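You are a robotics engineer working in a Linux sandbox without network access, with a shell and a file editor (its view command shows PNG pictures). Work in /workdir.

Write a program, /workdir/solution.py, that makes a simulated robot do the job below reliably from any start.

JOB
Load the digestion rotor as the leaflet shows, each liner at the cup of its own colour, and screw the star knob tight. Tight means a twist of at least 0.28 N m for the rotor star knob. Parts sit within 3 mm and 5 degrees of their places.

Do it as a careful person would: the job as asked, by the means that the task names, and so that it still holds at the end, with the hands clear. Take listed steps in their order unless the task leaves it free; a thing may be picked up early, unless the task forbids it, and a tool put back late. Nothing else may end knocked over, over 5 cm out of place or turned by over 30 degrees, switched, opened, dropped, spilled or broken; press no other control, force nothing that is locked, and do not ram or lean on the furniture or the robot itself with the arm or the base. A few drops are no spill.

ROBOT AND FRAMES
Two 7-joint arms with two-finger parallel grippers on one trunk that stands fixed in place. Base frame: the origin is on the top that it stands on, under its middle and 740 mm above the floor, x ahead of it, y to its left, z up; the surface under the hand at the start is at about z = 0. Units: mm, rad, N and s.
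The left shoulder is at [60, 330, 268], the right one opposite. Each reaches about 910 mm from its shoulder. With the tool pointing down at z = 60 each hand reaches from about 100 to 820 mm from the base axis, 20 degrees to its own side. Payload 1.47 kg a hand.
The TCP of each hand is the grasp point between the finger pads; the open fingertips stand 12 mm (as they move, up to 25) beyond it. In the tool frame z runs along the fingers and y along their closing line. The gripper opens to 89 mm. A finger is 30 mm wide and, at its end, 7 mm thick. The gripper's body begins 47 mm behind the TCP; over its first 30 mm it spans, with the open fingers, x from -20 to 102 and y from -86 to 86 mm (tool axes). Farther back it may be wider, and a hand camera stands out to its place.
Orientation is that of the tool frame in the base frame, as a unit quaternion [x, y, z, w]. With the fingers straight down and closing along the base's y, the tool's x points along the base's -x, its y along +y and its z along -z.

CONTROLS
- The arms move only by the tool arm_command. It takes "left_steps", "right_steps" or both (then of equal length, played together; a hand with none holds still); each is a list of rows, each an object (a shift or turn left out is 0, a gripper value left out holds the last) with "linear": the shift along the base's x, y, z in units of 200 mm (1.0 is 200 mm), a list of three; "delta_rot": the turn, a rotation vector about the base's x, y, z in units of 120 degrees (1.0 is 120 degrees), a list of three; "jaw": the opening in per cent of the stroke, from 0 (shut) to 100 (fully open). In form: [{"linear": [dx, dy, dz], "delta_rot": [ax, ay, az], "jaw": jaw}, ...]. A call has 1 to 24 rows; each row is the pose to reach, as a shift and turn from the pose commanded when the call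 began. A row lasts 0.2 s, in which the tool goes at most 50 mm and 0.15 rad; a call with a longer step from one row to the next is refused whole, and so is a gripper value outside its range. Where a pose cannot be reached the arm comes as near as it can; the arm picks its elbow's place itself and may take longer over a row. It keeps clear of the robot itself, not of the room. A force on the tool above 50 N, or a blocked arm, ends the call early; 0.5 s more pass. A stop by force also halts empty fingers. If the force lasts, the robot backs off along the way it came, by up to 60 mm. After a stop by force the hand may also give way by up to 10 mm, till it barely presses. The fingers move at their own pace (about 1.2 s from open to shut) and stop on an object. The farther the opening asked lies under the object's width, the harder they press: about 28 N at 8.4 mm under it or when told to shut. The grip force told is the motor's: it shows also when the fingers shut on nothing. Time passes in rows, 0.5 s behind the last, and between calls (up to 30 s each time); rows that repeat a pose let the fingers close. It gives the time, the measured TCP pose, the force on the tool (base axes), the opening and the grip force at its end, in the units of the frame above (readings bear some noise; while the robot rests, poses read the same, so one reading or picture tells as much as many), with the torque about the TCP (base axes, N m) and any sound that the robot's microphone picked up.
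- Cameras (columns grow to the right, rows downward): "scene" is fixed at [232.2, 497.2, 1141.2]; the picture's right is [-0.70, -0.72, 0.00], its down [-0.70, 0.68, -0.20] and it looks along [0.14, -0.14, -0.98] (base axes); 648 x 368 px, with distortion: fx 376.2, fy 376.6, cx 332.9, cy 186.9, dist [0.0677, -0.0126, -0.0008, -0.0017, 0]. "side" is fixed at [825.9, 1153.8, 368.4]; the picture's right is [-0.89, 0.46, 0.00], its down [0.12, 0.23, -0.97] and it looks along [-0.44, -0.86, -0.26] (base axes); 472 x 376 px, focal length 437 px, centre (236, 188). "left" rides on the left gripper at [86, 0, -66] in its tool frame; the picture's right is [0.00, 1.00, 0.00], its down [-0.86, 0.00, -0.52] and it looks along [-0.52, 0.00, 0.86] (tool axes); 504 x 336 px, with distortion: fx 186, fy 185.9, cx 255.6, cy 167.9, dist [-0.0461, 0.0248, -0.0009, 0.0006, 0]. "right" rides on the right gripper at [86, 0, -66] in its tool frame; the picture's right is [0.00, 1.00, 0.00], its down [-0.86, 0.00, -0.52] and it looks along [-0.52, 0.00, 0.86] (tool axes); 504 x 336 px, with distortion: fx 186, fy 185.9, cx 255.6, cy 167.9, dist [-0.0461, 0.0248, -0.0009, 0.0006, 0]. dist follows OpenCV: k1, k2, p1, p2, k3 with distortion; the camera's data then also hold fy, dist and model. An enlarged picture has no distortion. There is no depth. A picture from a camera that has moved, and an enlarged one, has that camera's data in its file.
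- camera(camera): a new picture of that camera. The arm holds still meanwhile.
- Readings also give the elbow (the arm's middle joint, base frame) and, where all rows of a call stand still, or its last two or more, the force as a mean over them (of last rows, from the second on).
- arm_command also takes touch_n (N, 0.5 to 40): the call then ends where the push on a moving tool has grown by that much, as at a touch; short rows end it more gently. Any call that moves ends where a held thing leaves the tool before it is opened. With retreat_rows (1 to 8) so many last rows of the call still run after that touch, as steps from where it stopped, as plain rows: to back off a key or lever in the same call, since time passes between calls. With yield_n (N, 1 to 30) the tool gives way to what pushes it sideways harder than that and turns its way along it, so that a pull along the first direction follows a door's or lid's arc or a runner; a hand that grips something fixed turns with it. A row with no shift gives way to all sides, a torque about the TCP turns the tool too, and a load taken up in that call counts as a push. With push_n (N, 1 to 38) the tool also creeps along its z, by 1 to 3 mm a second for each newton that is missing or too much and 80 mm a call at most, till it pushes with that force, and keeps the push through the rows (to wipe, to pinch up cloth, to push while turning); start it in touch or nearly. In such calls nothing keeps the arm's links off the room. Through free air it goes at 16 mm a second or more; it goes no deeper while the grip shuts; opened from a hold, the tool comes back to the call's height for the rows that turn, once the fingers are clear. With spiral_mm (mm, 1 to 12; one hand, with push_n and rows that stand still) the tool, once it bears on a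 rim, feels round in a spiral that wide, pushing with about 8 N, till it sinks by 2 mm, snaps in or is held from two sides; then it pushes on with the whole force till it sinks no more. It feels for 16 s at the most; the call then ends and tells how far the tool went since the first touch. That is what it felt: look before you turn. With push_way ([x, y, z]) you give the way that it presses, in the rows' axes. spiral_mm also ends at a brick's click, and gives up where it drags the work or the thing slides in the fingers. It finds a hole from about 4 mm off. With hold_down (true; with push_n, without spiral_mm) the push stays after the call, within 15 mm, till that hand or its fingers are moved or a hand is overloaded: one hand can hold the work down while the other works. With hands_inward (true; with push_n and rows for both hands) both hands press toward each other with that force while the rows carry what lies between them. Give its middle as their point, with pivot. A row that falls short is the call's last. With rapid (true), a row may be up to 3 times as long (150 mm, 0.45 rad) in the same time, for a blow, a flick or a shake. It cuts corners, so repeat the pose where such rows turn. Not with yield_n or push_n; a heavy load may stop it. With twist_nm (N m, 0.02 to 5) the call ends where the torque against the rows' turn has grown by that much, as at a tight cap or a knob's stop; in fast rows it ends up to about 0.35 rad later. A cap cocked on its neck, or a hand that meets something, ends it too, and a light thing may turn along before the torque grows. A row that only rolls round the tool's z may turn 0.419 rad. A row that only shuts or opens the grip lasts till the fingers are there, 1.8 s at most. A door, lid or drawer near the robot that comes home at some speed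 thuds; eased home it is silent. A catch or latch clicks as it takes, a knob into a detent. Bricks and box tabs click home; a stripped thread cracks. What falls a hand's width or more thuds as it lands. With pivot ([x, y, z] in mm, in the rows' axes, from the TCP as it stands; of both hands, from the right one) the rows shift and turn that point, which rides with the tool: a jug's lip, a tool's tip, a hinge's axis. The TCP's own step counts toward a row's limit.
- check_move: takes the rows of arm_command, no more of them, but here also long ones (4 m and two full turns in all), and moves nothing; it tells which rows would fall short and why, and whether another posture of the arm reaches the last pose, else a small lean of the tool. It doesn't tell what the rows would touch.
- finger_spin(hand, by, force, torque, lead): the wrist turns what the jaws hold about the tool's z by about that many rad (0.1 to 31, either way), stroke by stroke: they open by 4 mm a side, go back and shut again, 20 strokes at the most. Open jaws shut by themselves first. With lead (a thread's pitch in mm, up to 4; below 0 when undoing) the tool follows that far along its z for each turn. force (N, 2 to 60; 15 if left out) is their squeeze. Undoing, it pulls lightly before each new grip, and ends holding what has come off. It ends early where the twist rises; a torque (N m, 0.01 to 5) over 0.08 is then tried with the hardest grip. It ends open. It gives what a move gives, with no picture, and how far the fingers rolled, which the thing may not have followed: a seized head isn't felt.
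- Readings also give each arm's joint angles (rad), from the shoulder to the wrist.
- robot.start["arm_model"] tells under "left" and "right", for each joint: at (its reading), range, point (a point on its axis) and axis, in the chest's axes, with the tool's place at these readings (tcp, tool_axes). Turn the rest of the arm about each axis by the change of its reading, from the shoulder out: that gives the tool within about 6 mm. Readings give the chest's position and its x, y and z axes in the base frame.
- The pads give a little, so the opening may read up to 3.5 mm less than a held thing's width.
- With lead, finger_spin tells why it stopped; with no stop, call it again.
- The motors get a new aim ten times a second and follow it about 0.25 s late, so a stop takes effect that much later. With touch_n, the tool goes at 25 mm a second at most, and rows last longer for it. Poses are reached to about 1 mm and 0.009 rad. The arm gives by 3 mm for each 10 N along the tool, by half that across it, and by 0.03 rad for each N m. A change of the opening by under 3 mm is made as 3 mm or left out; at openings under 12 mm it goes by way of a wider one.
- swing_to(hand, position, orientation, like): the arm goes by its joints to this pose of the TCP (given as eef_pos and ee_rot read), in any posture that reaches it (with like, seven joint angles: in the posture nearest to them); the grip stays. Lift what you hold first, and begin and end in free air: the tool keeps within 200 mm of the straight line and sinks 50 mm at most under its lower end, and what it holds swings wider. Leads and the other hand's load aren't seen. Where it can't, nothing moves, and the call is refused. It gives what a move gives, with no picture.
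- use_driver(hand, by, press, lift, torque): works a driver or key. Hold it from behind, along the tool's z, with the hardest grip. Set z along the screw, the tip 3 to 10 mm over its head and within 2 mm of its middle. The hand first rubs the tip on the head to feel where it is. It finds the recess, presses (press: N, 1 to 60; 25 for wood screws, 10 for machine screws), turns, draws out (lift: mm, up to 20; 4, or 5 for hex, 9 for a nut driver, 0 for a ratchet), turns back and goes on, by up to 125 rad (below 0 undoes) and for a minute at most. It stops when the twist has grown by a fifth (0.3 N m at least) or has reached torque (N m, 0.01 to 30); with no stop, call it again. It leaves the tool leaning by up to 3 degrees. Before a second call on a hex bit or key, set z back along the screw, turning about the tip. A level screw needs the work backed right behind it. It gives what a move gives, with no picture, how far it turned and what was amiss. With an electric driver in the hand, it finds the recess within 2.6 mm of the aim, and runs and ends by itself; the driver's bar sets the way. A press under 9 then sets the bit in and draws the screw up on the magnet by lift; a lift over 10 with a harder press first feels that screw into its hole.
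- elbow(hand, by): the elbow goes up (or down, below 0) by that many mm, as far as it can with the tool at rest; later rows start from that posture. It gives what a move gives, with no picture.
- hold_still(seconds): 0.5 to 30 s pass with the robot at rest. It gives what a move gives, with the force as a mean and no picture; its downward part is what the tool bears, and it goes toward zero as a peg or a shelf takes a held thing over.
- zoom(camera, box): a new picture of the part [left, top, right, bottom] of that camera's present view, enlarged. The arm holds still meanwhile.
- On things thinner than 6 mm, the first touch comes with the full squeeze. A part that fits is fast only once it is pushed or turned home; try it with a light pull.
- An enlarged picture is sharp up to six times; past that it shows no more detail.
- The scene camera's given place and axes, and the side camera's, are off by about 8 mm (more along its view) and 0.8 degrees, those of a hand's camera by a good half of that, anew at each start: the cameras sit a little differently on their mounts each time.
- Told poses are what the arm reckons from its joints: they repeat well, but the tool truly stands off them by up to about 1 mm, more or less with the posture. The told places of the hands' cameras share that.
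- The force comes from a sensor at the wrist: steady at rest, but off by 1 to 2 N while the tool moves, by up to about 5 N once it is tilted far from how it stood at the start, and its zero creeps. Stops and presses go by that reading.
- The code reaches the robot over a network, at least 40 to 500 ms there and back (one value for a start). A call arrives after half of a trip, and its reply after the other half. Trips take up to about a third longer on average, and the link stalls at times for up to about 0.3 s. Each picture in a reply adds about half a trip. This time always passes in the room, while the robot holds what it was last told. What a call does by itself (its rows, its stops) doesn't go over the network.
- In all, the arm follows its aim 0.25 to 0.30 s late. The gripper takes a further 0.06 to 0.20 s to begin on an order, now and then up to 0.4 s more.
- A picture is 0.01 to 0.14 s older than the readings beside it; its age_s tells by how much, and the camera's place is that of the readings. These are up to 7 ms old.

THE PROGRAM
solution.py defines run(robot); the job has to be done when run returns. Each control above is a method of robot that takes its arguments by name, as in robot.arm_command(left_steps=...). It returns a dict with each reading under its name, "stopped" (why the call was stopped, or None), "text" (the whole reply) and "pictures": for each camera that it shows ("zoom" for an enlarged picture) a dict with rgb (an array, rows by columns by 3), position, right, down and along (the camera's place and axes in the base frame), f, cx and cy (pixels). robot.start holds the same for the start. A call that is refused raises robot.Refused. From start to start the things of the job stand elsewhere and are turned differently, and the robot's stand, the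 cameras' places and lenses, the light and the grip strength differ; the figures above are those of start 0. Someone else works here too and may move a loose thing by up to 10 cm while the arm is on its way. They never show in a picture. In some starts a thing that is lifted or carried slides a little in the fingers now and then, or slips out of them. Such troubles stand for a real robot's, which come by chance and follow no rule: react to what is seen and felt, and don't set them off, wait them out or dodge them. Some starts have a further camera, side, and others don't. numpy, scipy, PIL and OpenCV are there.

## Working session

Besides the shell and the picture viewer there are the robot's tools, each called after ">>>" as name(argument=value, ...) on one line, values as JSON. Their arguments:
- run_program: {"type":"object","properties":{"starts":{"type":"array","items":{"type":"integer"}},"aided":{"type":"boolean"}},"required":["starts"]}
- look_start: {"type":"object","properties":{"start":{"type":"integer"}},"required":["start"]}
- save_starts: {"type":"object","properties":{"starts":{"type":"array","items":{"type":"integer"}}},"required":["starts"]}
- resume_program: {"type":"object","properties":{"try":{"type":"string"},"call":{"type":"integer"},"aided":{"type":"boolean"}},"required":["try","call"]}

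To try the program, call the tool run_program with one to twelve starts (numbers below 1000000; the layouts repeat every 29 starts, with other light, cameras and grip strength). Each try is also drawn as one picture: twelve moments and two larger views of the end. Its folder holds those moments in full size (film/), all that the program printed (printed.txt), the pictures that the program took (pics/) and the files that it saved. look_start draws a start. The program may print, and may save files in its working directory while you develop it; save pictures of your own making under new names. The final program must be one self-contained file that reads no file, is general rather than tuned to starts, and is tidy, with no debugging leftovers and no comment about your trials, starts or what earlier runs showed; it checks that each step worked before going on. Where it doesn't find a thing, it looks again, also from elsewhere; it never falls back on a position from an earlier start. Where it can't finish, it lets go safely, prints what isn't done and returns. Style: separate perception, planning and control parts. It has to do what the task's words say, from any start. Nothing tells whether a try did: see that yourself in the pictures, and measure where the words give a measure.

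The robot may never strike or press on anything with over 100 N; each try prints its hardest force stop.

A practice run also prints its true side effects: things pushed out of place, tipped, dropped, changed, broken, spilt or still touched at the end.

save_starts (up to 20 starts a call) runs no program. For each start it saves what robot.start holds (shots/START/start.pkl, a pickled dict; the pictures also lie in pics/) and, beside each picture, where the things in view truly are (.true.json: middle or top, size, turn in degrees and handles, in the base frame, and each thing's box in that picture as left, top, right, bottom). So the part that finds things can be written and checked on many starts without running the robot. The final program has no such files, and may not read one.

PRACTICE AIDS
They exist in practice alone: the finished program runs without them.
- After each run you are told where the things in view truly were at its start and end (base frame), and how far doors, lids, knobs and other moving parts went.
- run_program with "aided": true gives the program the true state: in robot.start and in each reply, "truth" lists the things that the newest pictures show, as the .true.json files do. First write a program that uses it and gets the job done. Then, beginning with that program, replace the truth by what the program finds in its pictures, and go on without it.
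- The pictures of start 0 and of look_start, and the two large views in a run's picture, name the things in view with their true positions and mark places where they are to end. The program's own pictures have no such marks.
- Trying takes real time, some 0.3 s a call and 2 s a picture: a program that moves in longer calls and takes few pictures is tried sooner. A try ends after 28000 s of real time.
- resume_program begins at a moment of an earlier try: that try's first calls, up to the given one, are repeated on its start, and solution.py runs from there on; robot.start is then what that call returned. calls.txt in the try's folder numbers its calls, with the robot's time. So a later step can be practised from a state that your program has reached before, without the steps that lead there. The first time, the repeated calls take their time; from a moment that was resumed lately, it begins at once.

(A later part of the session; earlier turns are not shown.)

>>> run_program(starts=[309,310,311,312,313,314,315,316,317,318,319,320])

```text
start 309: the program ran to its end; ended at 700 s after 449 calls; force stops 0; side effects: none; picture: runs/066_start309/film.png
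truly, at the start (base frame, mm): digestion rotor middle [323.0, 187.0, 84.0], turned -141.0 degrees; pressure sleeve middle [327.0, 487.0, 42.0], turned -2.0 degrees; red banded liner middle [194.0, -88.0, 52.0], turned -62.0 degrees; liner lid middle [530.0, 206.0, 14.0], turned 97.0 degrees; pressure sleeve middle [217.0, 336.0, 42.0], turned 72.0 degrees; yellow banded liner middle [202.0, 13.0, 52.0], turned -23.0 degrees; liner lid middle [149.0, 270.0, 14.0], turned -15.0 degrees; pressure sleeve middle [437.0, 372.0, 42.0], turned -49.0 degrees; green banded liner middle [289.0, -38.0, 52.0], turned -157.0 degrees; liner lid middle [260.0, 49.0, 14.0], turned 58.0 degrees; pressure sleeve middle [627.0, 434.0, 42.0], turned -96.0 degrees; blue banded liner middle [166.0, 118.0, 52.0], turned 69.0 degrees; liner lid middle [368.0, 33.0, 14.0], turned -114.0 degrees; rotor clamping cross middle [700.0, 295.0, 15.0], turned 134.0 degrees; rotor star knob middle [110.0, 51.0, 11.0], turned -1.0 degrees; leaflet middle [513.0, -30.0, 133.0], turned -135.0 degrees
truly, at the end (base frame, mm): digestion rotor middle [322.0, 187.0, 84.0], turned -142.0 degrees; pressure sleeve middle [316.0, 131.0, 56.0], turned -128.0 degrees; red banded liner middle [329.0, 242.0, 66.0], turned -47.0 degrees; liner lid middle [330.0, 242.0, 124.0], turned 101.0 degrees; pressure sleeve middle [378.0, 181.0, 56.0], turned 43.0 degrees; yellow banded liner middle [266.0, 194.0, 66.0], turned -120.0 degrees; liner lid middle [379.0, 180.0, 124.0], turned 19.0 degrees; pressure sleeve middle [329.0, 242.0, 56.0], turned 33.0 degrees; green banded liner middle [316.0, 131.0, 66.0], turned -166.0 degrees; liner lid middle [266.0, 194.0, 124.0], turned 12.0 degrees; pressure sleeve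 middle [267.0, 194.0, 56.0], turned 97.0 degrees; blue banded liner middle [378.0, 180.0, 66.0], turned 101.0 degrees; liner lid middle [316.0, 130.0, 124.0], turned -151.0 degrees; rotor clamping cross middle [323.0, 186.0, 138.0], turned 128.0 degrees; rotor star knob middle [322.0, 187.0, 164.0], turned -77.0 degrees
The rotor is loaded and the knob tightened to 0.45 N m.

start 310: the program ran to its end; ended at 907 s after 509 calls; force stops 0; side effects: none; picture: runs/066_start310/film.png
truly, at the start (base frame, mm): digestion rotor middle [332.0, 178.0, 84.0], turned -131.0 degrees; pressure sleeve middle [593.0, 343.0, 42.0], turned 132.0 degrees; red banded liner middle [217.0, 3.0, 52.0], turned -104.0 degrees; liner lid middle [268.0, 341.0, 14.0], turned 117.0 degrees; pressure sleeve middle [461.0, 281.0, 42.0], turned -51.0 degrees; yellow banded liner middle [161.0, 296.0, 52.0], turned -97.0 degrees; liner lid middle [562.0, 425.0, 14.0], turned 167.0 degrees; pressure sleeve middle [376.0, 363.0, 42.0], turned 58.0 degrees; green banded liner middle [231.0, 83.0, 52.0], turned 172.0 degrees; liner lid middle [170.0, 148.0, 14.0], turned 52.0 degrees; pressure sleeve middle [514.0, 497.0, 42.0], turned 142.0 degrees; blue banded liner middle [169.0, 35.0, 52.0], turned -36.0 degrees; liner lid middle [101.0, 203.0, 14.0], turned -165.0 degrees; rotor clamping cross middle [711.0, 440.0, 15.0], turned -67.0 degrees; rotor star knob middle [60.0, 71.0, 11.0], turned -167.0 degrees; leaflet middle [604.0, 44.0, 133.0], turned -138.0 degrees
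truly, at the end (base frame, mm): digestion rotor middle [332.0, 178.0, 84.0], turned -131.0 degrees; pressure sleeve middle [388.0, 181.0, 56.0], turned 105.0 degrees; red banded liner middle [329.0, 234.0, 66.0], turned 17.0 degrees; liner lid middle [329.0, 233.0, 124.0], turned 145.0 degrees; pressure sleeve middle [329.0, 234.0, 56.0], turned 32.0 degrees; yellow banded liner middle [277.0, 174.0, 66.0], turned 140.0 degrees; liner lid middle [277.0, 173.0, 124.0], turned 27.0 degrees; pressure sleeve middle [336.0, 123.0, 56.0], turned -29.0 degrees; green banded liner middle [336.0, 122.0, 66.0], turned 175.0 degrees; liner lid middle [336.0, 122.0, 124.0], turned 75.0 degrees; pressure sleeve middle [277.0, 174.0, 56.0], turned -14.0 degrees; blue banded liner middle [388.0, 182.0, 66.0], turned 18.0 degrees; liner lid middle [389.0, 182.0, 124.0], turned -112.0 degrees; rotor clamping cross middle [333.0, 178.0, 138.0], turned -131.0 degrees; rotor star knob middle [332.0, 178.0, 164.0], turned 179.0 degrees
knob: the hand fell short of its goal
The rotor is loaded and the knob tightened to 0.45 N m.

start 311: the program ran to its end; ended at 944 s after 545 calls; force stops 0; side effects: none; picture: runs/066_start311/film.png
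truly, at the start (base frame, mm): digestion rotor middle [330.0, -172.0, 84.0], turned -137.0 degrees; pressure sleeve middle [268.0, -365.0, 42.0], turned 110.0 degrees; red banded liner middle [557.0, -205.0, 52.0], turned 84.0 degrees; liner lid middle [294.0, 73.0, 14.0], turned 134.0 degrees; pressure sleeve middle [480.0, -125.0, 42.0], turned -70.0 degrees; yellow banded liner middle [455.0, -346.0, 52.0], turned -6.0 degrees; liner lid middle [197.0, -105.0, 14.0], turned -37.0 degrees; pressure sleeve middle [48.0, -183.0, 42.0], turned -171.0 degrees; green banded liner middle [496.0, -234.0, 52.0], turned -159.0 degrees; liner lid middle [393.0, -423.0, 14.0], turned 82.0 degrees; pressure sleeve middle [196.0, -313.0, 42.0], turned -135.0 degrees; blue banded liner middle [546.0, -466.0, 52.0], turned 145.0 degrees; liner lid middle [349.0, -475.0, 14.0], turned 99.0 degrees; rotor clamping cross middle [170.0, 108.0, 15.0], turned 49.0 degrees; rotor star knob middle [609.0, -366.0, 11.0], turned -107.0 degrees; leaflet middle [591.0, -32.0, 133.0], turned -45.0 degrees
truly, at the end (base frame, mm): digestion rotor middle [294.0, -217.0, 84.0], turned -143.0 degrees; pressure sleeve middle [287.0, -272.0, 56.0], turned 63.0 degrees; red banded liner middle [303.0, -162.0, 66.0], turned 118.0 degrees; liner lid middle [303.0, -162.0, 124.0], turned 110.0 degrees; pressure sleeve middle [239.0, -209.0, 56.0], turned 73.0 degrees; yellow banded liner middle [239.0, -209.0, 66.0], turned 139.0 degrees; liner lid middle [239.0, -209.0, 124.0], turned -4.0 degrees; pressure sleeve middle [302.0, -162.0, 56.0], turned 152.0 degrees; green banded liner middle [287.0, -272.0, 66.0], turned 121.0 degrees; liner lid middle [350.0, -224.0, 124.0], turned 114.0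 degrees; pressure sleeve middle [350.0, -224.0, 56.0], turned -102.0 degrees; blue banded liner middle [350.0, -224.0, 66.0], turned 87.0 degrees; liner lid middle [288.0, -272.0, 124.0], turned 92.0 degrees; rotor clamping cross middle [295.0, -217.0, 138.0], turned 37.0 degrees; rotor star knob middle [294.0, -217.0, 164.0], turned -74.0 degrees
sleeve at the yellow cup: the rotor is not where it was
liner at the blue cup: a move was stopped: stopped in row 6 (right hand): the held thing left the tool; the commanded pose is now the measured one
The rotor is loaded and the knob tightened to 0.49 N m.

start 312: the program ran to its end; ended at 842 s after 482 calls; force stops 0; side effects: none; picture: runs/066_start312/film.png
truly, at the start (base frame, mm): digestion rotor middle [302.0, 165.0, 84.0], turned -130.0 degrees; pressure sleeve middle [502.0, 366.0, 42.0], turned -24.0 degrees; red banded liner middle [112.0, -46.0, 52.0], turned 135.0 degrees; liner lid middle [638.0, 314.0, 14.0], turned 20.0 degrees; pressure sleeve middle [404.0, 59.0, 42.0], turned -46.0 degrees; yellow banded liner middle [131.0, 136.0, 52.0], turned 179.0 degrees; liner lid middle [381.0, 388.0, 14.0], turned 87.0 degrees; pressure sleeve middle [289.0, 459.0, 42.0], turned -160.0 degrees; green banded liner middle [210.0, -20.0, 52.0], turned 154.0 degrees; liner lid middle [347.0, 10.0, 14.0], turned -16.0 degrees; pressure sleeve middle [394.0, 292.0, 42.0], turned -116.0 degrees; blue banded liner middle [49.0, 115.0, 52.0], turned -179.0 degrees; liner lid middle [217.0, 298.0, 14.0], turned 103.0 degrees; rotor clamping cross middle [601.0, 457.0, 15.0], turned -27.0 degrees; rotor star knob middle [163.0, -95.0, 11.0], turned -150.0 degrees; leaflet middle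 [500.0, -54.0, 133.0], turned -135.0 degrees
truly, at the end (base frame, mm): digestion rotor middle [302.0, 165.0, 84.0], turned -130.0 degrees; pressure sleeve middle [307.0, 109.0, 56.0], turned -79.0 degrees; red banded liner middle [298.0, 220.0, 66.0], turned -92.0 degrees; liner lid middle [298.0, 220.0, 124.0], turned 55.0 degrees; pressure sleeve middle [246.0, 160.0, 56.0], turned 159.0 degrees; yellow banded liner middle [247.0, 160.0, 66.0], turned 117.0 degrees; liner lid middle [307.0, 108.0, 124.0], turned 33.0 degrees; pressure sleeve middle [298.0, 220.0, 56.0], turned -94.0 degrees; green banded liner middle [306.0, 109.0, 66.0], turned 157.0 degrees; liner lid middle [247.0, 159.0, 124.0], turned -41.0 degrees; pressure sleeve middle [359.0, 169.0, 56.0], turned -141.0 degrees; blue banded liner middle [359.0, 169.0, 66.0], turned -114.0 degrees; liner lid middle [359.0, 169.0, 124.0], turned 57.0 degrees; rotor clamping cross middle [303.0, 164.0, 138.0], turned -40.0 degrees; rotor star knob middle [302.0, 165.0, 164.0], turned -107.0 degrees
The rotor is loaded and the knob tightened to 0.45 N m.

start 313: the program ran to its end; ended at 705 s after 457 calls; force stops 0; side effects: none; picture: runs/066_start313/film.png
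truly, at the start (base frame, mm): digestion rotor middle [339.0, 198.0, 84.0], turned -135.0 degrees; pressure sleeve middle [256.0, 494.0, 42.0], turned -125.0 degrees; red banded liner middle [256.0, -88.0, 52.0], turned -51.0 degrees; liner lid middle [463.0, 385.0, 14.0], turned 34.0 degrees; pressure sleeve middle [567.0, 301.0, 42.0], turned 121.0 degrees; yellow banded liner middle [158.0, 127.0, 52.0], turned 168.0 degrees; liner lid middle [162.0, 278.0, 14.0], turned -41.0 degrees; pressure sleeve middle [643.0, 441.0, 42.0], turned -62.0 degrees; green banded liner middle [258.0, 14.0, 52.0], turned 144.0 degrees; liner lid middle [376.0, 413.0, 14.0], turned -23.0 degrees; pressure sleeve middle [492.0, 163.0, 42.0], turned 169.0 degrees; blue banded liner middle [68.0, 57.0, 52.0], turned 61.0 degrees; liner lid middle [392.0, 57.0, 14.0], turned -126.0 degrees; rotor clamping cross middle [522.0, 561.0, 15.0], turned 47.0 degrees; rotor star knob middle [146.0, -37.0, 11.0], turned -127.0 degrees; leaflet middle [560.0, -1.0, 133.0], turned -134.0 degrees
truly, at the end (base frame, mm): digestion rotor middle [339.0, 198.0, 84.0], turned -135.0 degrees; pressure sleeve middle [395.0, 198.0, 56.0], turned -175.0 degrees; red banded liner middle [339.0, 255.0, 66.0], turned 68.0 degrees; liner lid middle [339.0, 142.0, 124.0], turned -17.0 degrees; pressure sleeve middle [339.0, 142.0, 56.0], turned 41.0 degrees; yellow banded liner middle [283.0, 198.0, 66.0], turned 82.0 degrees; liner lid middle [396.0, 198.0, 124.0], turned -52.0 degrees; pressure sleeve middle [283.0, 198.0, 56.0], turned 138.0 degrees; green banded liner middle [339.0, 142.0, 66.0], turned 146.0 degrees; liner lid middle [340.0, 254.0, 124.0], turned 0.0 degrees; pressure sleeve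 middle [339.0, 255.0, 56.0], turned -101.0 degrees; blue banded liner middle [395.0, 199.0, 66.0], turned 140.0 degrees; liner lid middle [283.0, 198.0, 124.0], turned 134.0 degrees; rotor clamping cross middle [340.0, 198.0, 138.0], turned -45.0 degrees; rotor star knob middle [339.0, 198.0, 164.0], turned -46.0 degrees
The rotor is loaded and the knob tightened to 0.47 N m.

start 314: the program ran to its end; ended at 734 s after 458 calls; force stops 0; side effects: none; picture: runs/066_start314/film.png
truly, at the start (base frame, mm): digestion rotor middle [301.0, 229.0, 84.0], turned -135.0 degrees; pressure sleeve middle [600.0, 281.0, 42.0], turned 31.0 degrees; red banded liner middle [250.0, -113.0, 52.0], turned -49.0 degrees; liner lid middle [522.0, 612.0, 14.0], turned -144.0 degrees; pressure sleeve middle [516.0, 364.0, 42.0], turned 11.0 degrees; yellow banded liner middle [175.0, 152.0, 52.0], turned 137.0 degrees; liner lid middle [422.0, 291.0, 14.0], turned -41.0 degrees; pressure sleeve middle [547.0, 199.0, 42.0], turned -76.0 degrees; green banded liner middle [365.0, 88.0, 52.0], turned 123.0 degrees; liner lid middle [264.0, 21.0, 14.0], turned 101.0 degrees; pressure sleeve middle [449.0, 152.0, 42.0], turned -124.0 degrees; blue banded liner middle [202.0, -15.0, 52.0], turned 138.0 degrees; liner lid middle [130.0, 247.0, 14.0], turned -117.0 degrees; rotor clamping cross middle [770.0, 377.0, 15.0], turned -95.0 degrees; rotor star knob middle [126.0, -98.0, 11.0], turned 156.0 degrees; leaflet middle [550.0, -19.0, 133.0], turned -136.0 degrees
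truly, at the end (base frame, mm): digestion rotor middle [300.0, 228.0, 84.0], turned -136.0 degrees; pressure sleeve middle [355.0, 227.0, 56.0], turned 60.0 degrees; red banded liner middle [301.0, 285.0, 66.0], turned 0.0 degrees; liner lid middle [244.0, 229.0, 124.0], turned 65.0 degrees; pressure sleeve middle [301.0, 284.0, 56.0], turned 103.0 degrees; yellow banded liner middle [243.0, 229.0, 66.0], turned 48.0 degrees; liner lid middle [299.0, 172.0, 124.0], turned -92.0 degrees; pressure sleeve middle [299.0, 172.0, 56.0], turned -168.0 degrees; green banded liner middle [299.0, 172.0, 66.0], turned 113.0 degrees; liner lid middle [302.0, 285.0, 124.0], turned -170.0 degrees; pressure sleeve middle [244.0, 229.0, 56.0], turned 106.0 degrees; blue banded liner middle [355.0, 227.0, 66.0], turned -165.0 degrees; liner lid middle [355.0, 227.0, 124.0], turned -77.0 degrees; rotor clamping cross middle [300.0, 229.0, 138.0], turned 133.0 degrees; rotor star knob middle [300.0, 228.0, 164.0], turned -170.0 degrees
The rotor is loaded and the knob tightened to 0.47 N m.

start 315: the program ran to its end; ended at 856 s after 488 calls; force stops 0; side effects: none; picture: runs/066_start315/film.png
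truly, at the start (base frame, mm): digestion rotor middle [365.0, 160.0, 84.0], turned 127.0 degrees; pressure sleeve middle [342.0, 377.0, 42.0], turned -62.0 degrees; red banded liner middle [341.0, -144.0, 52.0], turned 20.0 degrees; liner lid middle [689.0, 361.0, 14.0], turned 139.0 degrees; pressure sleeve middle [426.0, 494.0, 42.0], turned -92.0 degrees; yellow banded liner middle [281.0, 40.0, 52.0], turned 148.0 degrees; liner lid middle [286.0, 291.0, 14.0], turned -121.0 degrees; pressure sleeve middle [523.0, 250.0, 42.0], turned -79.0 degrees; green banded liner middle [297.0, -28.0, 52.0], turned -84.0 degrees; liner lid middle [203.0, 112.0, 14.0], turned -121.0 degrees; pressure sleeve middle [447.0, 295.0, 42.0], turned 105.0 degrees; blue banded liner middle [91.0, 163.0, 52.0], turned -121.0 degrees; liner lid middle [156.0, 48.0, 14.0], turned 158.0 degrees; rotor clamping cross middle [552.0, 559.0, 15.0], turned -153.0 degrees; rotor star knob middle [227.0, -136.0, 11.0], turned -41.0 degrees; leaflet middle [556.0, 23.0, 133.0], turned -132.0 degrees
truly, at the end (base frame, mm): digestion rotor middle [365.0, 160.0, 84.0], turned 127.0 degrees; pressure sleeve middle [421.0, 151.0, 56.0], turned -91.0 degrees; red banded liner middle [421.0, 152.0, 66.0], turned -32.0 degrees; liner lid middle [310.0, 168.0, 124.0], turned 11.0 degrees; pressure sleeve middle [357.0, 104.0, 56.0], turned 139.0 degrees; yellow banded liner middle [373.0, 215.0, 66.0], turned -104.0 degrees; liner lid middle [421.0, 151.0, 124.0], turned -129.0 degrees; pressure sleeve middle [309.0, 168.0, 56.0], turned 144.0 degrees; green banded liner middle [310.0, 168.0, 66.0], turned 174.0 degrees; liner lid middle [374.0, 215.0, 124.0], turned -58.0 degrees; pressure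 sleeve middle [373.0, 215.0, 56.0], turned -174.0 degrees; blue banded liner middle [356.0, 104.0, 66.0], turned -122.0 degrees; liner lid middle [357.0, 104.0, 124.0], turned -171.0 degrees; rotor clamping cross middle [366.0, 160.0, 138.0], turned 127.0 degrees; rotor star knob middle [365.0, 160.0, 164.0], turned 9.0 degrees
The rotor is loaded and the knob tightened to 0.45 N m.

start 316: the program ran to its end; ended at 713 s after 474 calls; force stops 0; side effects: none; picture: runs/066_start316/film.png
truly, at the start (base frame, mm): digestion rotor middle [347.0, 205.0, 84.0], turned -138.0 degrees; pressure sleeve middle [417.0, 359.0, 42.0], turned 106.0 degrees; red banded liner middle [281.0, 8.0, 52.0], turned 160.0 degrees; liner lid middle [417.0, 61.0, 14.0], turned -7.0 degrees; pressure sleeve middle [606.0, 304.0, 42.0], turned 138.0 degrees; yellow banded liner middle [226.0, 106.0, 52.0], turned -30.0 degrees; liner lid middle [374.0, 572.0, 14.0], turned 148.0 degrees; pressure sleeve middle [482.0, 466.0, 42.0], turned -90.0 degrees; green banded liner middle [328.0, -35.0, 52.0], turned -136.0 degrees; liner lid middle [499.0, 272.0, 14.0], turned -93.0 degrees; pressure sleeve middle [183.0, 338.0, 42.0], turned 82.0 degrees; blue banded liner middle [144.0, 52.0, 52.0], turned 30.0 degrees; liner lid middle [129.0, -21.0, 14.0], turned 157.0 degrees; rotor clamping cross middle [618.0, 451.0, 15.0], turned 46.0 degrees; rotor star knob middle [65.0, -58.0, 11.0], turned -27.0 degrees; leaflet middle [544.0, -19.0, 133.0], turned -134.0 degrees
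truly, at the end (base frame, mm): digestion rotor middle [347.0, 205.0, 84.0], turned -138.0 degrees; pressure sleeve middle [344.0, 150.0, 56.0], turned 23.0 degrees; red banded liner middle [350.0, 261.0, 66.0], turned -83.0 degrees; liner lid middle [291.0, 208.0, 124.0], turned -151.0 degrees; pressure sleeve middle [350.0, 261.0, 56.0], turned -147.0 degrees; yellow banded liner middle [291.0, 209.0, 66.0], turned -127.0 degrees; liner lid middle [344.0, 150.0, 124.0], turned 64.0 degrees; pressure sleeve middle [291.0, 209.0, 56.0], turned 107.0 degrees; green banded liner middle [344.0, 150.0, 66.0], turned -141.0 degrees; liner lid middle [350.0, 261.0, 124.0], turned -47.0 degrees; pressure sleeve middle [403.0, 202.0, 56.0], turned 60.0 degrees; blue banded liner middle [403.0, 202.0, 66.0], turned 84.0 degrees; liner lid middle [403.0, 202.0, 124.0], turned 153.0 degrees; rotor clamping cross middle [348.0, 206.0, 138.0], turned 42.0 degrees; rotor star knob middle [347.0, 205.0, 164.0], turned 52.0 degrees
The rotor is loaded and the knob tightened to 0.46 N m.

start 317: the program ran to its end; ended at 712 s after 458 calls; force stops 0; side effects: none; picture: runs/066_start317/film.png
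truly, at the start (base frame, mm): digestion rotor middle [258.0, 253.0, 84.0], turned -42.0 degrees; pressure sleeve middle [475.0, 236.0, 42.0], turned -29.0 degrees; red banded liner middle [205.0, -140.0, 52.0], turned -137.0 degrees; liner lid middle [282.0, 81.0, 14.0], turned -112.0 degrees; pressure sleeve middle [451.0, 405.0, 42.0], turned 83.0 degrees; yellow banded liner middle [180.0, 106.0, 52.0], turned 103.0 degrees; liner lid middle [367.0, 159.0, 14.0], turned -73.0 degrees; pressure sleeve middle [587.0, 252.0, 42.0], turned -141.0 degrees; green banded liner middle [314.0, 14.0, 52.0], turned -71.0 degrees; liner lid middle [458.0, 311.0, 14.0], turned 124.0 degrees; pressure sleeve middle [611.0, 354.0, 42.0], turned -98.0 degrees; blue banded liner middle [62.0, 128.0, 52.0], turned 32.0 degrees; liner lid middle [445.0, 144.0, 14.0], turned -45.0 degrees; rotor clamping cross middle [554.0, 476.0, 15.0], turned 56.0 degrees; rotor star knob middle [207.0, -59.0, 11.0], turned 123.0 degrees; leaflet middle [550.0, -21.0, 133.0], turned -136.0 degrees
truly, at the end (base frame, mm): digestion rotor middle [258.0, 253.0, 84.0], turned -42.0 degrees; pressure sleeve middle [202.0, 250.0, 56.0], turned -135.0 degrees; red banded liner middle [202.0, 250.0, 66.0], turned 149.0 degrees; liner lid middle [262.0, 196.0, 124.0], turned -99.0 degrees; pressure sleeve middle [255.0, 309.0, 56.0], turned 126.0 degrees; yellow banded liner middle [262.0, 196.0, 66.0], turned 106.0 degrees; liner lid middle [202.0, 250.0, 124.0], turned -139.0 degrees; pressure sleeve middle [314.0, 256.0, 56.0], turned -139.0 degrees; green banded liner middle [314.0, 256.0, 66.0], turned -36.0 degrees; liner lid middle [255.0, 309.0, 124.0], turned 157.0 degrees; pressure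 sleeve middle [261.0, 196.0, 56.0], turned -175.0 degrees; blue banded liner middle [254.0, 309.0, 66.0], turned -174.0 degrees; liner lid middle [314.0, 256.0, 124.0], turned -32.0 degrees; rotor clamping cross middle [259.0, 253.0, 138.0], turned 49.0 degrees; rotor star knob middle [258.0, 253.0, 164.0], turned -127.0 degrees
The rotor is loaded and the knob tightened to 0.49 N m.

start 318: the program ran to its end; ended at 842 s after 472 calls; force stops 0; side effects: none; picture: runs/066_start318/film.png
truly, at the start (base frame, mm): digestion rotor middle [320.0, 174.0, 84.0], turned -133.0 degrees; pressure sleeve middle [633.0, 272.0, 42.0], turned 23.0 degrees; red banded liner middle [314.0, -170.0, 52.0], turned -180.0 degrees; liner lid middle [424.0, 506.0, 14.0], turned -124.0 degrees; pressure sleeve middle [756.0, 370.0, 42.0], turned -79.0 degrees; yellow banded liner middle [271.0, 30.0, 52.0], turned 149.0 degrees; liner lid middle [507.0, 144.0, 14.0], turned -133.0 degrees; pressure sleeve middle [403.0, 399.0, 42.0], turned 42.0 degrees; green banded liner middle [309.0, -44.0, 52.0], turned -79.0 degrees; liner lid middle [320.0, 402.0, 14.0], turned -43.0 degrees; pressure sleeve middle [529.0, 325.0, 42.0], turned -169.0 degrees; blue banded liner middle [106.0, 97.0, 52.0], turned -79.0 degrees; liner lid middle [183.0, 289.0, 14.0], turned 115.0 degrees; rotor clamping cross middle [616.0, 570.0, 15.0], turned -138.0 degrees; rotor star knob middle [206.0, -122.0, 11.0], turned 117.0 degrees; leaflet middle [577.0, 12.0, 133.0], turned -135.0 degrees
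truly, at the end (base frame, mm): digestion rotor middle [320.0, 174.0, 84.0], turned -133.0 degrees; pressure sleeve middle [319.0, 230.0, 56.0], turned 106.0 degrees; red banded liner middle [318.0, 231.0, 66.0], turned -177.0 degrees; liner lid middle [265.0, 172.0, 124.0], turned 89.0 degrees; pressure sleeve middle [377.0, 176.0, 56.0], turned 142.0 degrees; yellow banded liner middle [265.0, 172.0, 66.0], turned 59.0 degrees; liner lid middle [323.0, 118.0, 124.0], turned 169.0 degrees; pressure sleeve middle [265.0, 172.0, 56.0], turned -116.0 degrees; green banded liner middle [323.0, 117.0, 66.0], turned -78.0 degrees; liner lid middle [318.0, 230.0, 124.0], turned -21.0 degrees; pressure sleeve middle [323.0, 118.0, 56.0], turned 104.0 degrees; blue banded liner middle [377.0, 176.0, 66.0], turned -26.0 degrees; liner lid middle [377.0, 176.0, 124.0], turned 87.0 degrees; rotor clamping cross middle [321.0, 174.0, 138.0], turned 137.0 degrees; rotor star knob middle [320.0, 174.0, 164.0], turned -156.0 degrees
The rotor is loaded and the knob tightened to 0.45 N m.

start 319: the program ran to its end; ended at 4086 s after 1351 calls; force stops 0; side effects: none; picture: runs/066_start319/film.png
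truly, at the start (base frame, mm): digestion rotor middle [406.0, 163.0, 84.0], turned 47.0 degrees; pressure sleeve middle [552.0, 249.0, 42.0], turned -98.0 degrees; red banded liner middle [303.0, 27.0, 52.0], turned 50.0 degrees; liner lid middle [488.0, 283.0, 14.0], turned -3.0 degrees; pressure sleeve middle [302.0, 374.0, 42.0], turned -142.0 degrees; yellow banded liner middle [229.0, 87.0, 52.0], turned -11.0 degrees; liner lid middle [419.0, 478.0, 14.0], turned 6.0 degrees; pressure sleeve middle [450.0, 351.0, 42.0], turned -161.0 degrees; green banded liner middle [277.0, -40.0, 52.0], turned -52.0 degrees; liner lid middle [206.0, 327.0, 14.0], turned 115.0 degrees; pressure sleeve middle [725.0, 315.0, 42.0], turned -88.0 degrees; blue banded liner middle [143.0, 120.0, 52.0], turned 31.0 degrees; liner lid middle [280.0, 224.0, 14.0], turned 34.0 degrees; rotor clamping cross middle [706.0, 495.0, 15.0], turned 27.0 degrees; rotor star knob middle [183.0, -108.0, 11.0], turned 150.0 degrees; leaflet middle [552.0, -7.0, 133.0], turned -137.0 degrees
truly, at the end (base frame, mm): digestion rotor middle [406.0, 163.0, 84.0], turned 47.0 degrees; pressure sleeve middle [408.0, 107.0, 56.0], turned -136.0 degrees; red banded liner middle [409.0, 107.0, 66.0], turned 44.0 degrees; liner lid middle [488.0, 283.0, 14.0], turned -3.0 degrees; pressure sleeve middle [350.0, 161.0, 56.0], turned 60.0 degrees; yellow banded liner middle [347.0, 101.0, 66.0], turned 14.0 degrees; liner lid middle [419.0, 478.0, 14.0], turned 6.0 degrees; pressure sleeve middle [404.0, 219.0, 56.0], turned -100.0 degrees; green banded liner middle [404.0, 219.0, 66.0], turned 68.0 degrees; liner lid middle [206.0, 327.0, 14.0], turned 115.0 degrees; pressure sleeve middle [462.0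, 165.0, 56.0], turned -117.0 degrees; blue banded liner middle [350.0, 161.0, 66.0], turned -42.0 degrees; liner lid middle [280.0, 224.0, 14.0], turned 34.0 degrees; rotor clamping cross middle [706.0, 495.0, 15.0], turned 27.0 degrees; rotor star knob middle [183.0, -108.0, 11.0], turned 150.0 degrees
sleeve at the green cup: a move was stopped: stopped in row 6 (left hand): the held thing left the tool; the commanded pose is now the measured one
liner at the yellow cup: a move was stopped: stopped in row 8 (left hand): the held thing left the tool; the commanded pose is now the measured one
liner at the yellow cup: the part is no longer where it was
liner at the yellow cup: the part is no longer where it was
liner at the yellow cup: the part is no longer where it was
liner at the yellow cup: the part is no longer where it was
liner at the yellow cup: the part is no longer where it was
liner at the yellow cup: the part is no longer where it was
liner at the yellow cup: the part is no longer where it was
liner at the yellow cup: the part is no longer where it was
liner at the yellow cup: the part is no longer where it was
Stopped because 10 tries at one step failed. Not done: liner at the yellow cup, lid at the blue cup, lid at the green cup, lid at the red cup, lid at the yellow cup, cross, knob, tightening the knob.

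start 320: the program ran to its end; ended at 772 s after 462 calls; force stops 0; side effects: none; picture: runs/066_start320/film.png
truly, at the start (base frame, mm): digestion rotor middle [336.0, 193.0, 84.0], turned -132.0 degrees; pressure sleeve middle [496.0, 238.0, 42.0], turned -4.0 degrees; red banded liner middle [236.0, -89.0, 52.0], turned 44.0 degrees; liner lid middle [356.0, 376.0, 14.0], turned 165.0 degrees; pressure sleeve middle [533.0, 303.0, 42.0], turned -30.0 degrees; yellow banded liner middle [215.0, 96.0, 52.0], turned -148.0 degrees; liner lid middle [438.0, 307.0, 14.0], turned -30.0 degrees; pressure sleeve middle [542.0, 187.0, 42.0], turned 139.0 degrees; green banded liner middle [123.0, 57.0, 52.0], turned -40.0 degrees; liner lid middle [390.0, 59.0, 14.0], turned 121.0 degrees; pressure sleeve middle [337.0, 451.0, 42.0], turned -69.0 degrees; blue banded liner middle [114.0, 133.0, 52.0], turned -116.0 degrees; liner lid middle [153.0, 222.0, 14.0], turned 66.0 degrees; rotor clamping cross middle [479.0, 631.0, 15.0], turned 141.0 degrees; rotor star knob middle [241.0, 17.0, 11.0], turned 155.0 degrees; leaflet middle [546.0, -8.0, 133.0], turned -135.0 degrees
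truly, at the end (base frame, mm): digestion rotor middle [335.0, 193.0, 84.0], turned -132.0 degrees; pressure sleeve middle [339.0, 137.0, 56.0], turned -42.0 degrees; red banded liner middle [332.0, 250.0, 66.0], turned 78.0 degrees; liner lid middle [339.0, 137.0, 124.0], turned 117.0 degrees; pressure sleeve middle [280.0, 190.0, 56.0], turned 172.0 degrees; yellow banded liner middle [280.0, 190.0, 66.0], turned 124.0 degrees; liner lid middle [332.0, 250.0, 124.0], turned -17.0 degrees; pressure sleeve middle [392.0, 196.0, 56.0], turned 112.0 degrees; green banded liner middle [339.0, 137.0, 66.0], turned -19.0 degrees; liner lid middle [280.0, 190.0, 124.0], turned 24.0 degrees; pressure sleeve middle [332.0, 250.0, 56.0], turned -17.0 degrees; blue banded liner middle [392.0, 196.0, 66.0], turned -64.0 degrees; liner lid middle [392.0, 196.0, 124.0], turned 89.0 degrees; rotor clamping cross middle [335.0, 194.0, 138.0], turned 48.0 degrees; rotor star knob middle [335.0, 193.0, 164.0], turned -174.0 degrees
The rotor is loaded and the knob tightened to 0.47 N m.
```

View /workdir/runs/066_start319/film.png

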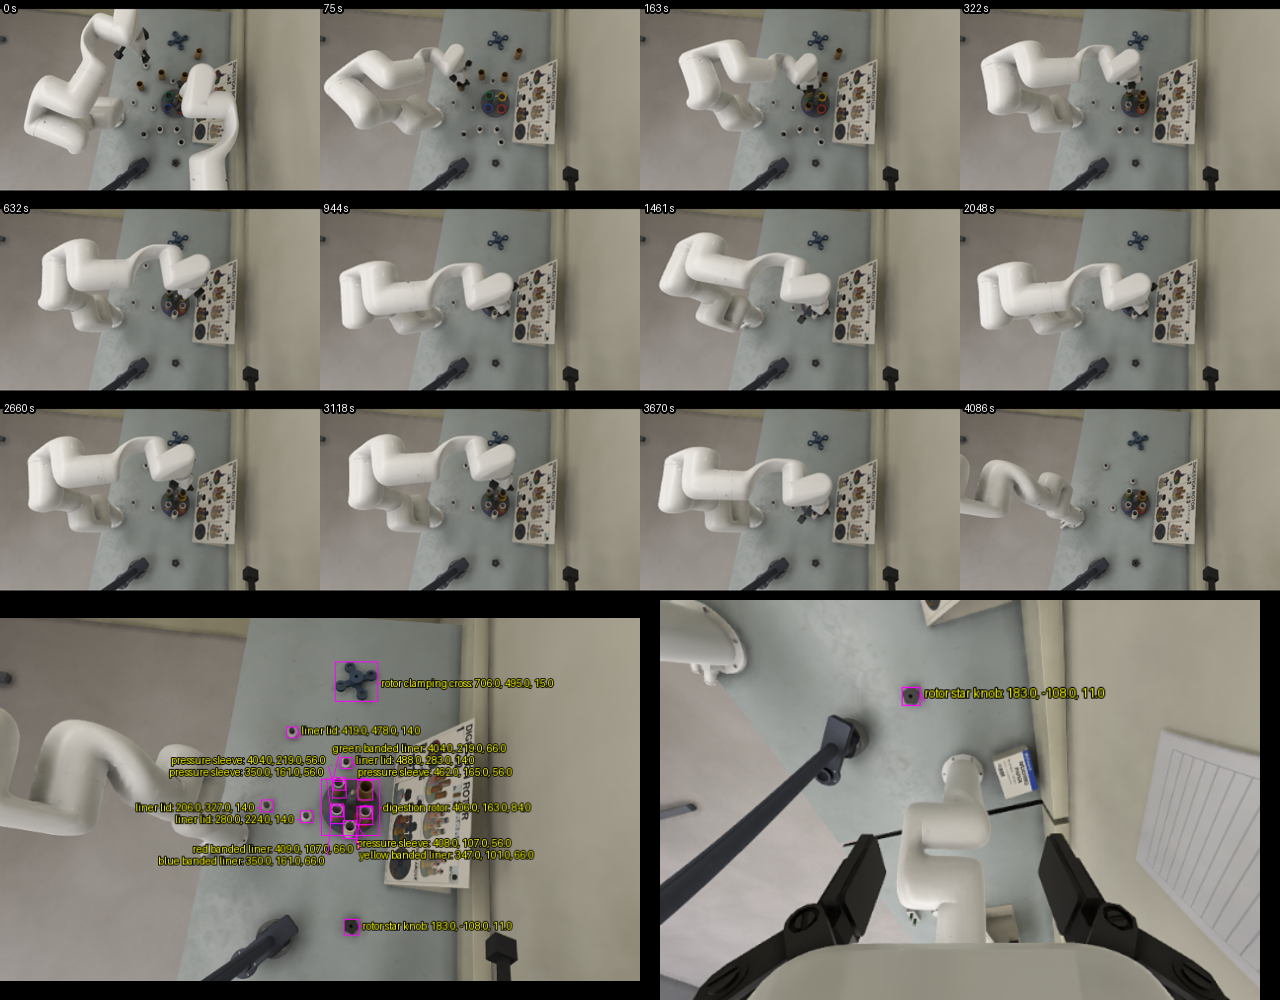

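```bash
cd /workdir && ls runs/066_start319 runs/066_start319/pics | head -20; ls runs/066_start319/pics | wc -l; grep -n -i -E "left the tool|stopped" runs/066_start319/calls.txt | head; sed -n 1,5p runs/066_start319/calls.txt; cat mk_resume.py; cat dev_log.py; cat sheet.py
```

```text
runs/066_start319:
calls.txt
film
film.png
pics
printed.txt
solution.py

runs/066_start319/pics:
000_left.json
000_left.png
000_right.json
000_right.png
000_scene.json
000_scene.png
000_side.json
000_side.png
008_zoom.json
008_zoom.png
011_zoom.json
2050
1 4.0 s swing_to
2 6.0 s swing_to
3 7.9 s swing_to
4 11.5 s arm_command
5 12.9 s elbow
"""python3 mk_resume.py RUNDIR CALL : builds a solution.py that goes on from that call, with the state read from the log"""
import sys,re,subprocess
from devlib import *
d,call=sys.argv[1],int(sys.argv[2]); n=int(d.rstrip('/').split('start')[-1])
lines=[l for l in open(d+'/log.txt') if l.split()[0].isdigit() and int(l.split()[0])<=call]
T=true_things(n); rotor=[t for t in T if t.kind is ROTOR][0]; L=true_leaflet(n)
seated=list(dict.fromkeys(m.group(1) for l in lines if (m:=re.search(r'seated (.*?) \[',l))))
lost=[(m.group(1)) for l in lines if (m:=re.search(r'lost at \[(.*?)\]',l))][-1]
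kind=[l.split()[2] for l in lines if l.split()[1]=='pick'][-1]
side=[l.split()[2] for l in lines if l.split()[1]=='choice'][-1]
mounts={s:mount_of(d,s).tolist() for s in ('left','right')}
open('dev_resume.py','w').write(f'''
_Bench = Bench
def Bench(robot):
    import pickle
    now = robot.start
    class R:
        Refused = robot.Refused
        start = pickle.load(open('/workdir/shots/{n}/start.pkl', 'rb'))
        def __getattr__(self, k): return getattr(robot, k)
    b = _Bench(R())
    for h in b.hands:
        h.reading = now; h.mount[:] = {mounts}[h.side]; h.calibrated = bool(h.mount.any())
    b.rotor = Thing(ROTOR, Pose.standing(*{rotor.pose.p[:2].tolist()}, yaw={rotor.pose.yaw}))
    b.colours = ["green", "blue", "red", "yellow"]
    b.leaflet, b.doubt = Pose.standing(*{L.p[:2].tolist()}, yaw={L.yaw}), 6.0
    b.hands.sort(key=lambda hand: level_distance(hand.arm.shoulder, b.rotor.pose.p))
    b.hand, b.idle = sorted(b.hands, key=lambda h: h.side != "{side}")
    b.table = list(np.array({[t.pose.p.tolist() for t in T if t.kind is not ROTOR]}))
    def survey():
        for seat in Loader(b).seats():
            if str(seat) in {seated}: b.loaded[seat] = Thing(seat.kind, seat.pose, seat.colour if seat.kind is LINER else None)
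        b.lost = [Thing({kind.upper()}, Pose.standing(*{[float(x) for x in lost.split()][:2]}))]
        b.hand.width = GRIPS[{kind.upper()}].width
        Loader(b).back_off()
        b.check_rotor()
        b.search()
    b.survey = survey
    return b
_work = Loader.work
def work(self):
    self.checked = set(self.bench.loaded)
    _work(self)
Loader.work = work
''')
subprocess.run(['python3','build.py','dev_log.py','dev_resume.py']+sys.argv[3:])
np.set_printoptions(precision=2, suppress=True, linewidth=200)
_N = [0]; _T = [None]
_LOG = []
def _fmt(a):
    if isinstance(a, (float, np.floating)): return "%.2f" % a
    if isinstance(a, (list, tuple)): return "[" + " ".join(map(_fmt, a)) + "]"
    return str(a)
def log(*args):
    with open("log.txt", "a") as f: f.write(" ".join(map(_fmt, args)) + "\n")
def debug_picture(pic, ts, others, name):
    im = cv2.resize(np.ascontiguousarray(pic.rgb[..., ::-1]), None, fx=1.5, fy=1.5)
    for t in ts:
        P, _ = outline(pic, t, others)
        for u in (pic.project(t.pose.place(P)) + .5) * 1.5 - .5:
            cv2.circle(im, (int(u[0] * 8), int(u[1] * 8)), 5, (255, 0, 255), -1, cv2.LINE_AA, 3)
    _N[0] += 1
    cv2.imwrite("d%03d_%s.jpg" % (_N[0], name), im)
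    log("   pic", _N[0])
_run = run
def run(robot):
    import pickle, time, builtins
    count = [0]; told = set()
    class Spy:
        Refused = robot.Refused
        start = robot.start
        def __getattr__(self, name):
            def call(**k):
                count[0] += 1
                r = getattr(robot, name)(**k); _T[0] = r.get("truth")
                if r.get("stopped") or name in ("finger_spin", "elbow"): log("    [call %d %s] %s" % (count[0], name, r.get("stopped")), r["text"][:300].replace("\n", " | ") if name == "finger_spin" else "")
                for line in (r.get("text") or "").split("\n"):
                    key = line.split(":")[0]
                    if "leant" in line or "hardest" in line and line not in told:
                        told.add(line); print("ARM", line)
                    elif not any(w in line for w in ("left_", "right_", "chest", "time", "joints allow")) and __import__("re").sub(r"[-0-9.]+", "#", line) not in told:
                        told.add(__import__("re").sub(r"[-0-9.]+", "#", line)); log("TEXT", line[:200])
                if "left_elbow" in r:
                    with open("joints.txt", "a") as f: f.write("%d %s %s\n" % (count[0], " ".join(map(str, r["left_joint angles"])), " ".join(map(str, r["right_joint angles"]))))
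                return r
            return call
    global log, print
    _log = log
    def log(*a): _log("%3d" % count[0], *a)
    def print(*a): builtins.print(*a); log("PRINT", *a)
    t0 = time.time(); c0 = time.process_time()
    try: _run(Spy())
    finally: builtins.print("real %.0f s, cpu %.0f s, calls %d" % (time.time() - t0, time.process_time() - c0, count[0]))
_find_held = find_held
def find_held(picture, part, tool, others):
    import pickle
    seen = _find_held(picture, part, tool, others)
    P = lambda pose: (pose.p, pose.R)
    pickle.dump(dict(pic={k: v for k, v in picture.__dict__.items() if k not in ("_maps", "told")}, told=P(picture.told), kind=part.kind.name, guess=P(part.pose), seen=P(seen.pose),
                     tool=P(tool), gap=2 * (others[0].kind.solids[1][1] - 6) + 4, truth=_T[0]), open("h%03d.pkl" % (_N[0] + 1), "wb"))
    return seen
import cv2,numpy as np,sys
def sheet(files,cols,out='/workdir/view/a.png',size=(504,336),gamma=1.0):
    ims=[]
    for f in files:
        im=cv2.imread(f) if isinstance(f,str) else f
        s=min(size[0]/im.shape[1],size[1]/im.shape[0])
        if abs(s-1)>0.02 or s<1: im=cv2.resize(im,None,fx=s,fy=s,interpolation=cv2.INTER_AREA)
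        t=np.zeros((size[1],size[0],3),np.uint8); im=im[:size[1],:size[0]]; t[:im.shape[0],:im.shape[1]]=(255*(im/255.)**gamma).astype(np.uint8)
        if isinstance(f,str): cv2.putText(t,f.split('/')[-1][:-4],(4,14),0,.5,(255,0,255))
        ims.append(t)
    while len(ims)%cols: ims.append(ims[0]*0)
    cv2.imwrite(out,np.vstack([np.hstack(ims[i:i+cols]) for i in range(0,len(ims),cols)]))
if __name__=='__main__': sheet(sys.argv[3:],int(sys.argv[2]),'/workdir/view/'+sys.argv[1]+'.png')
```

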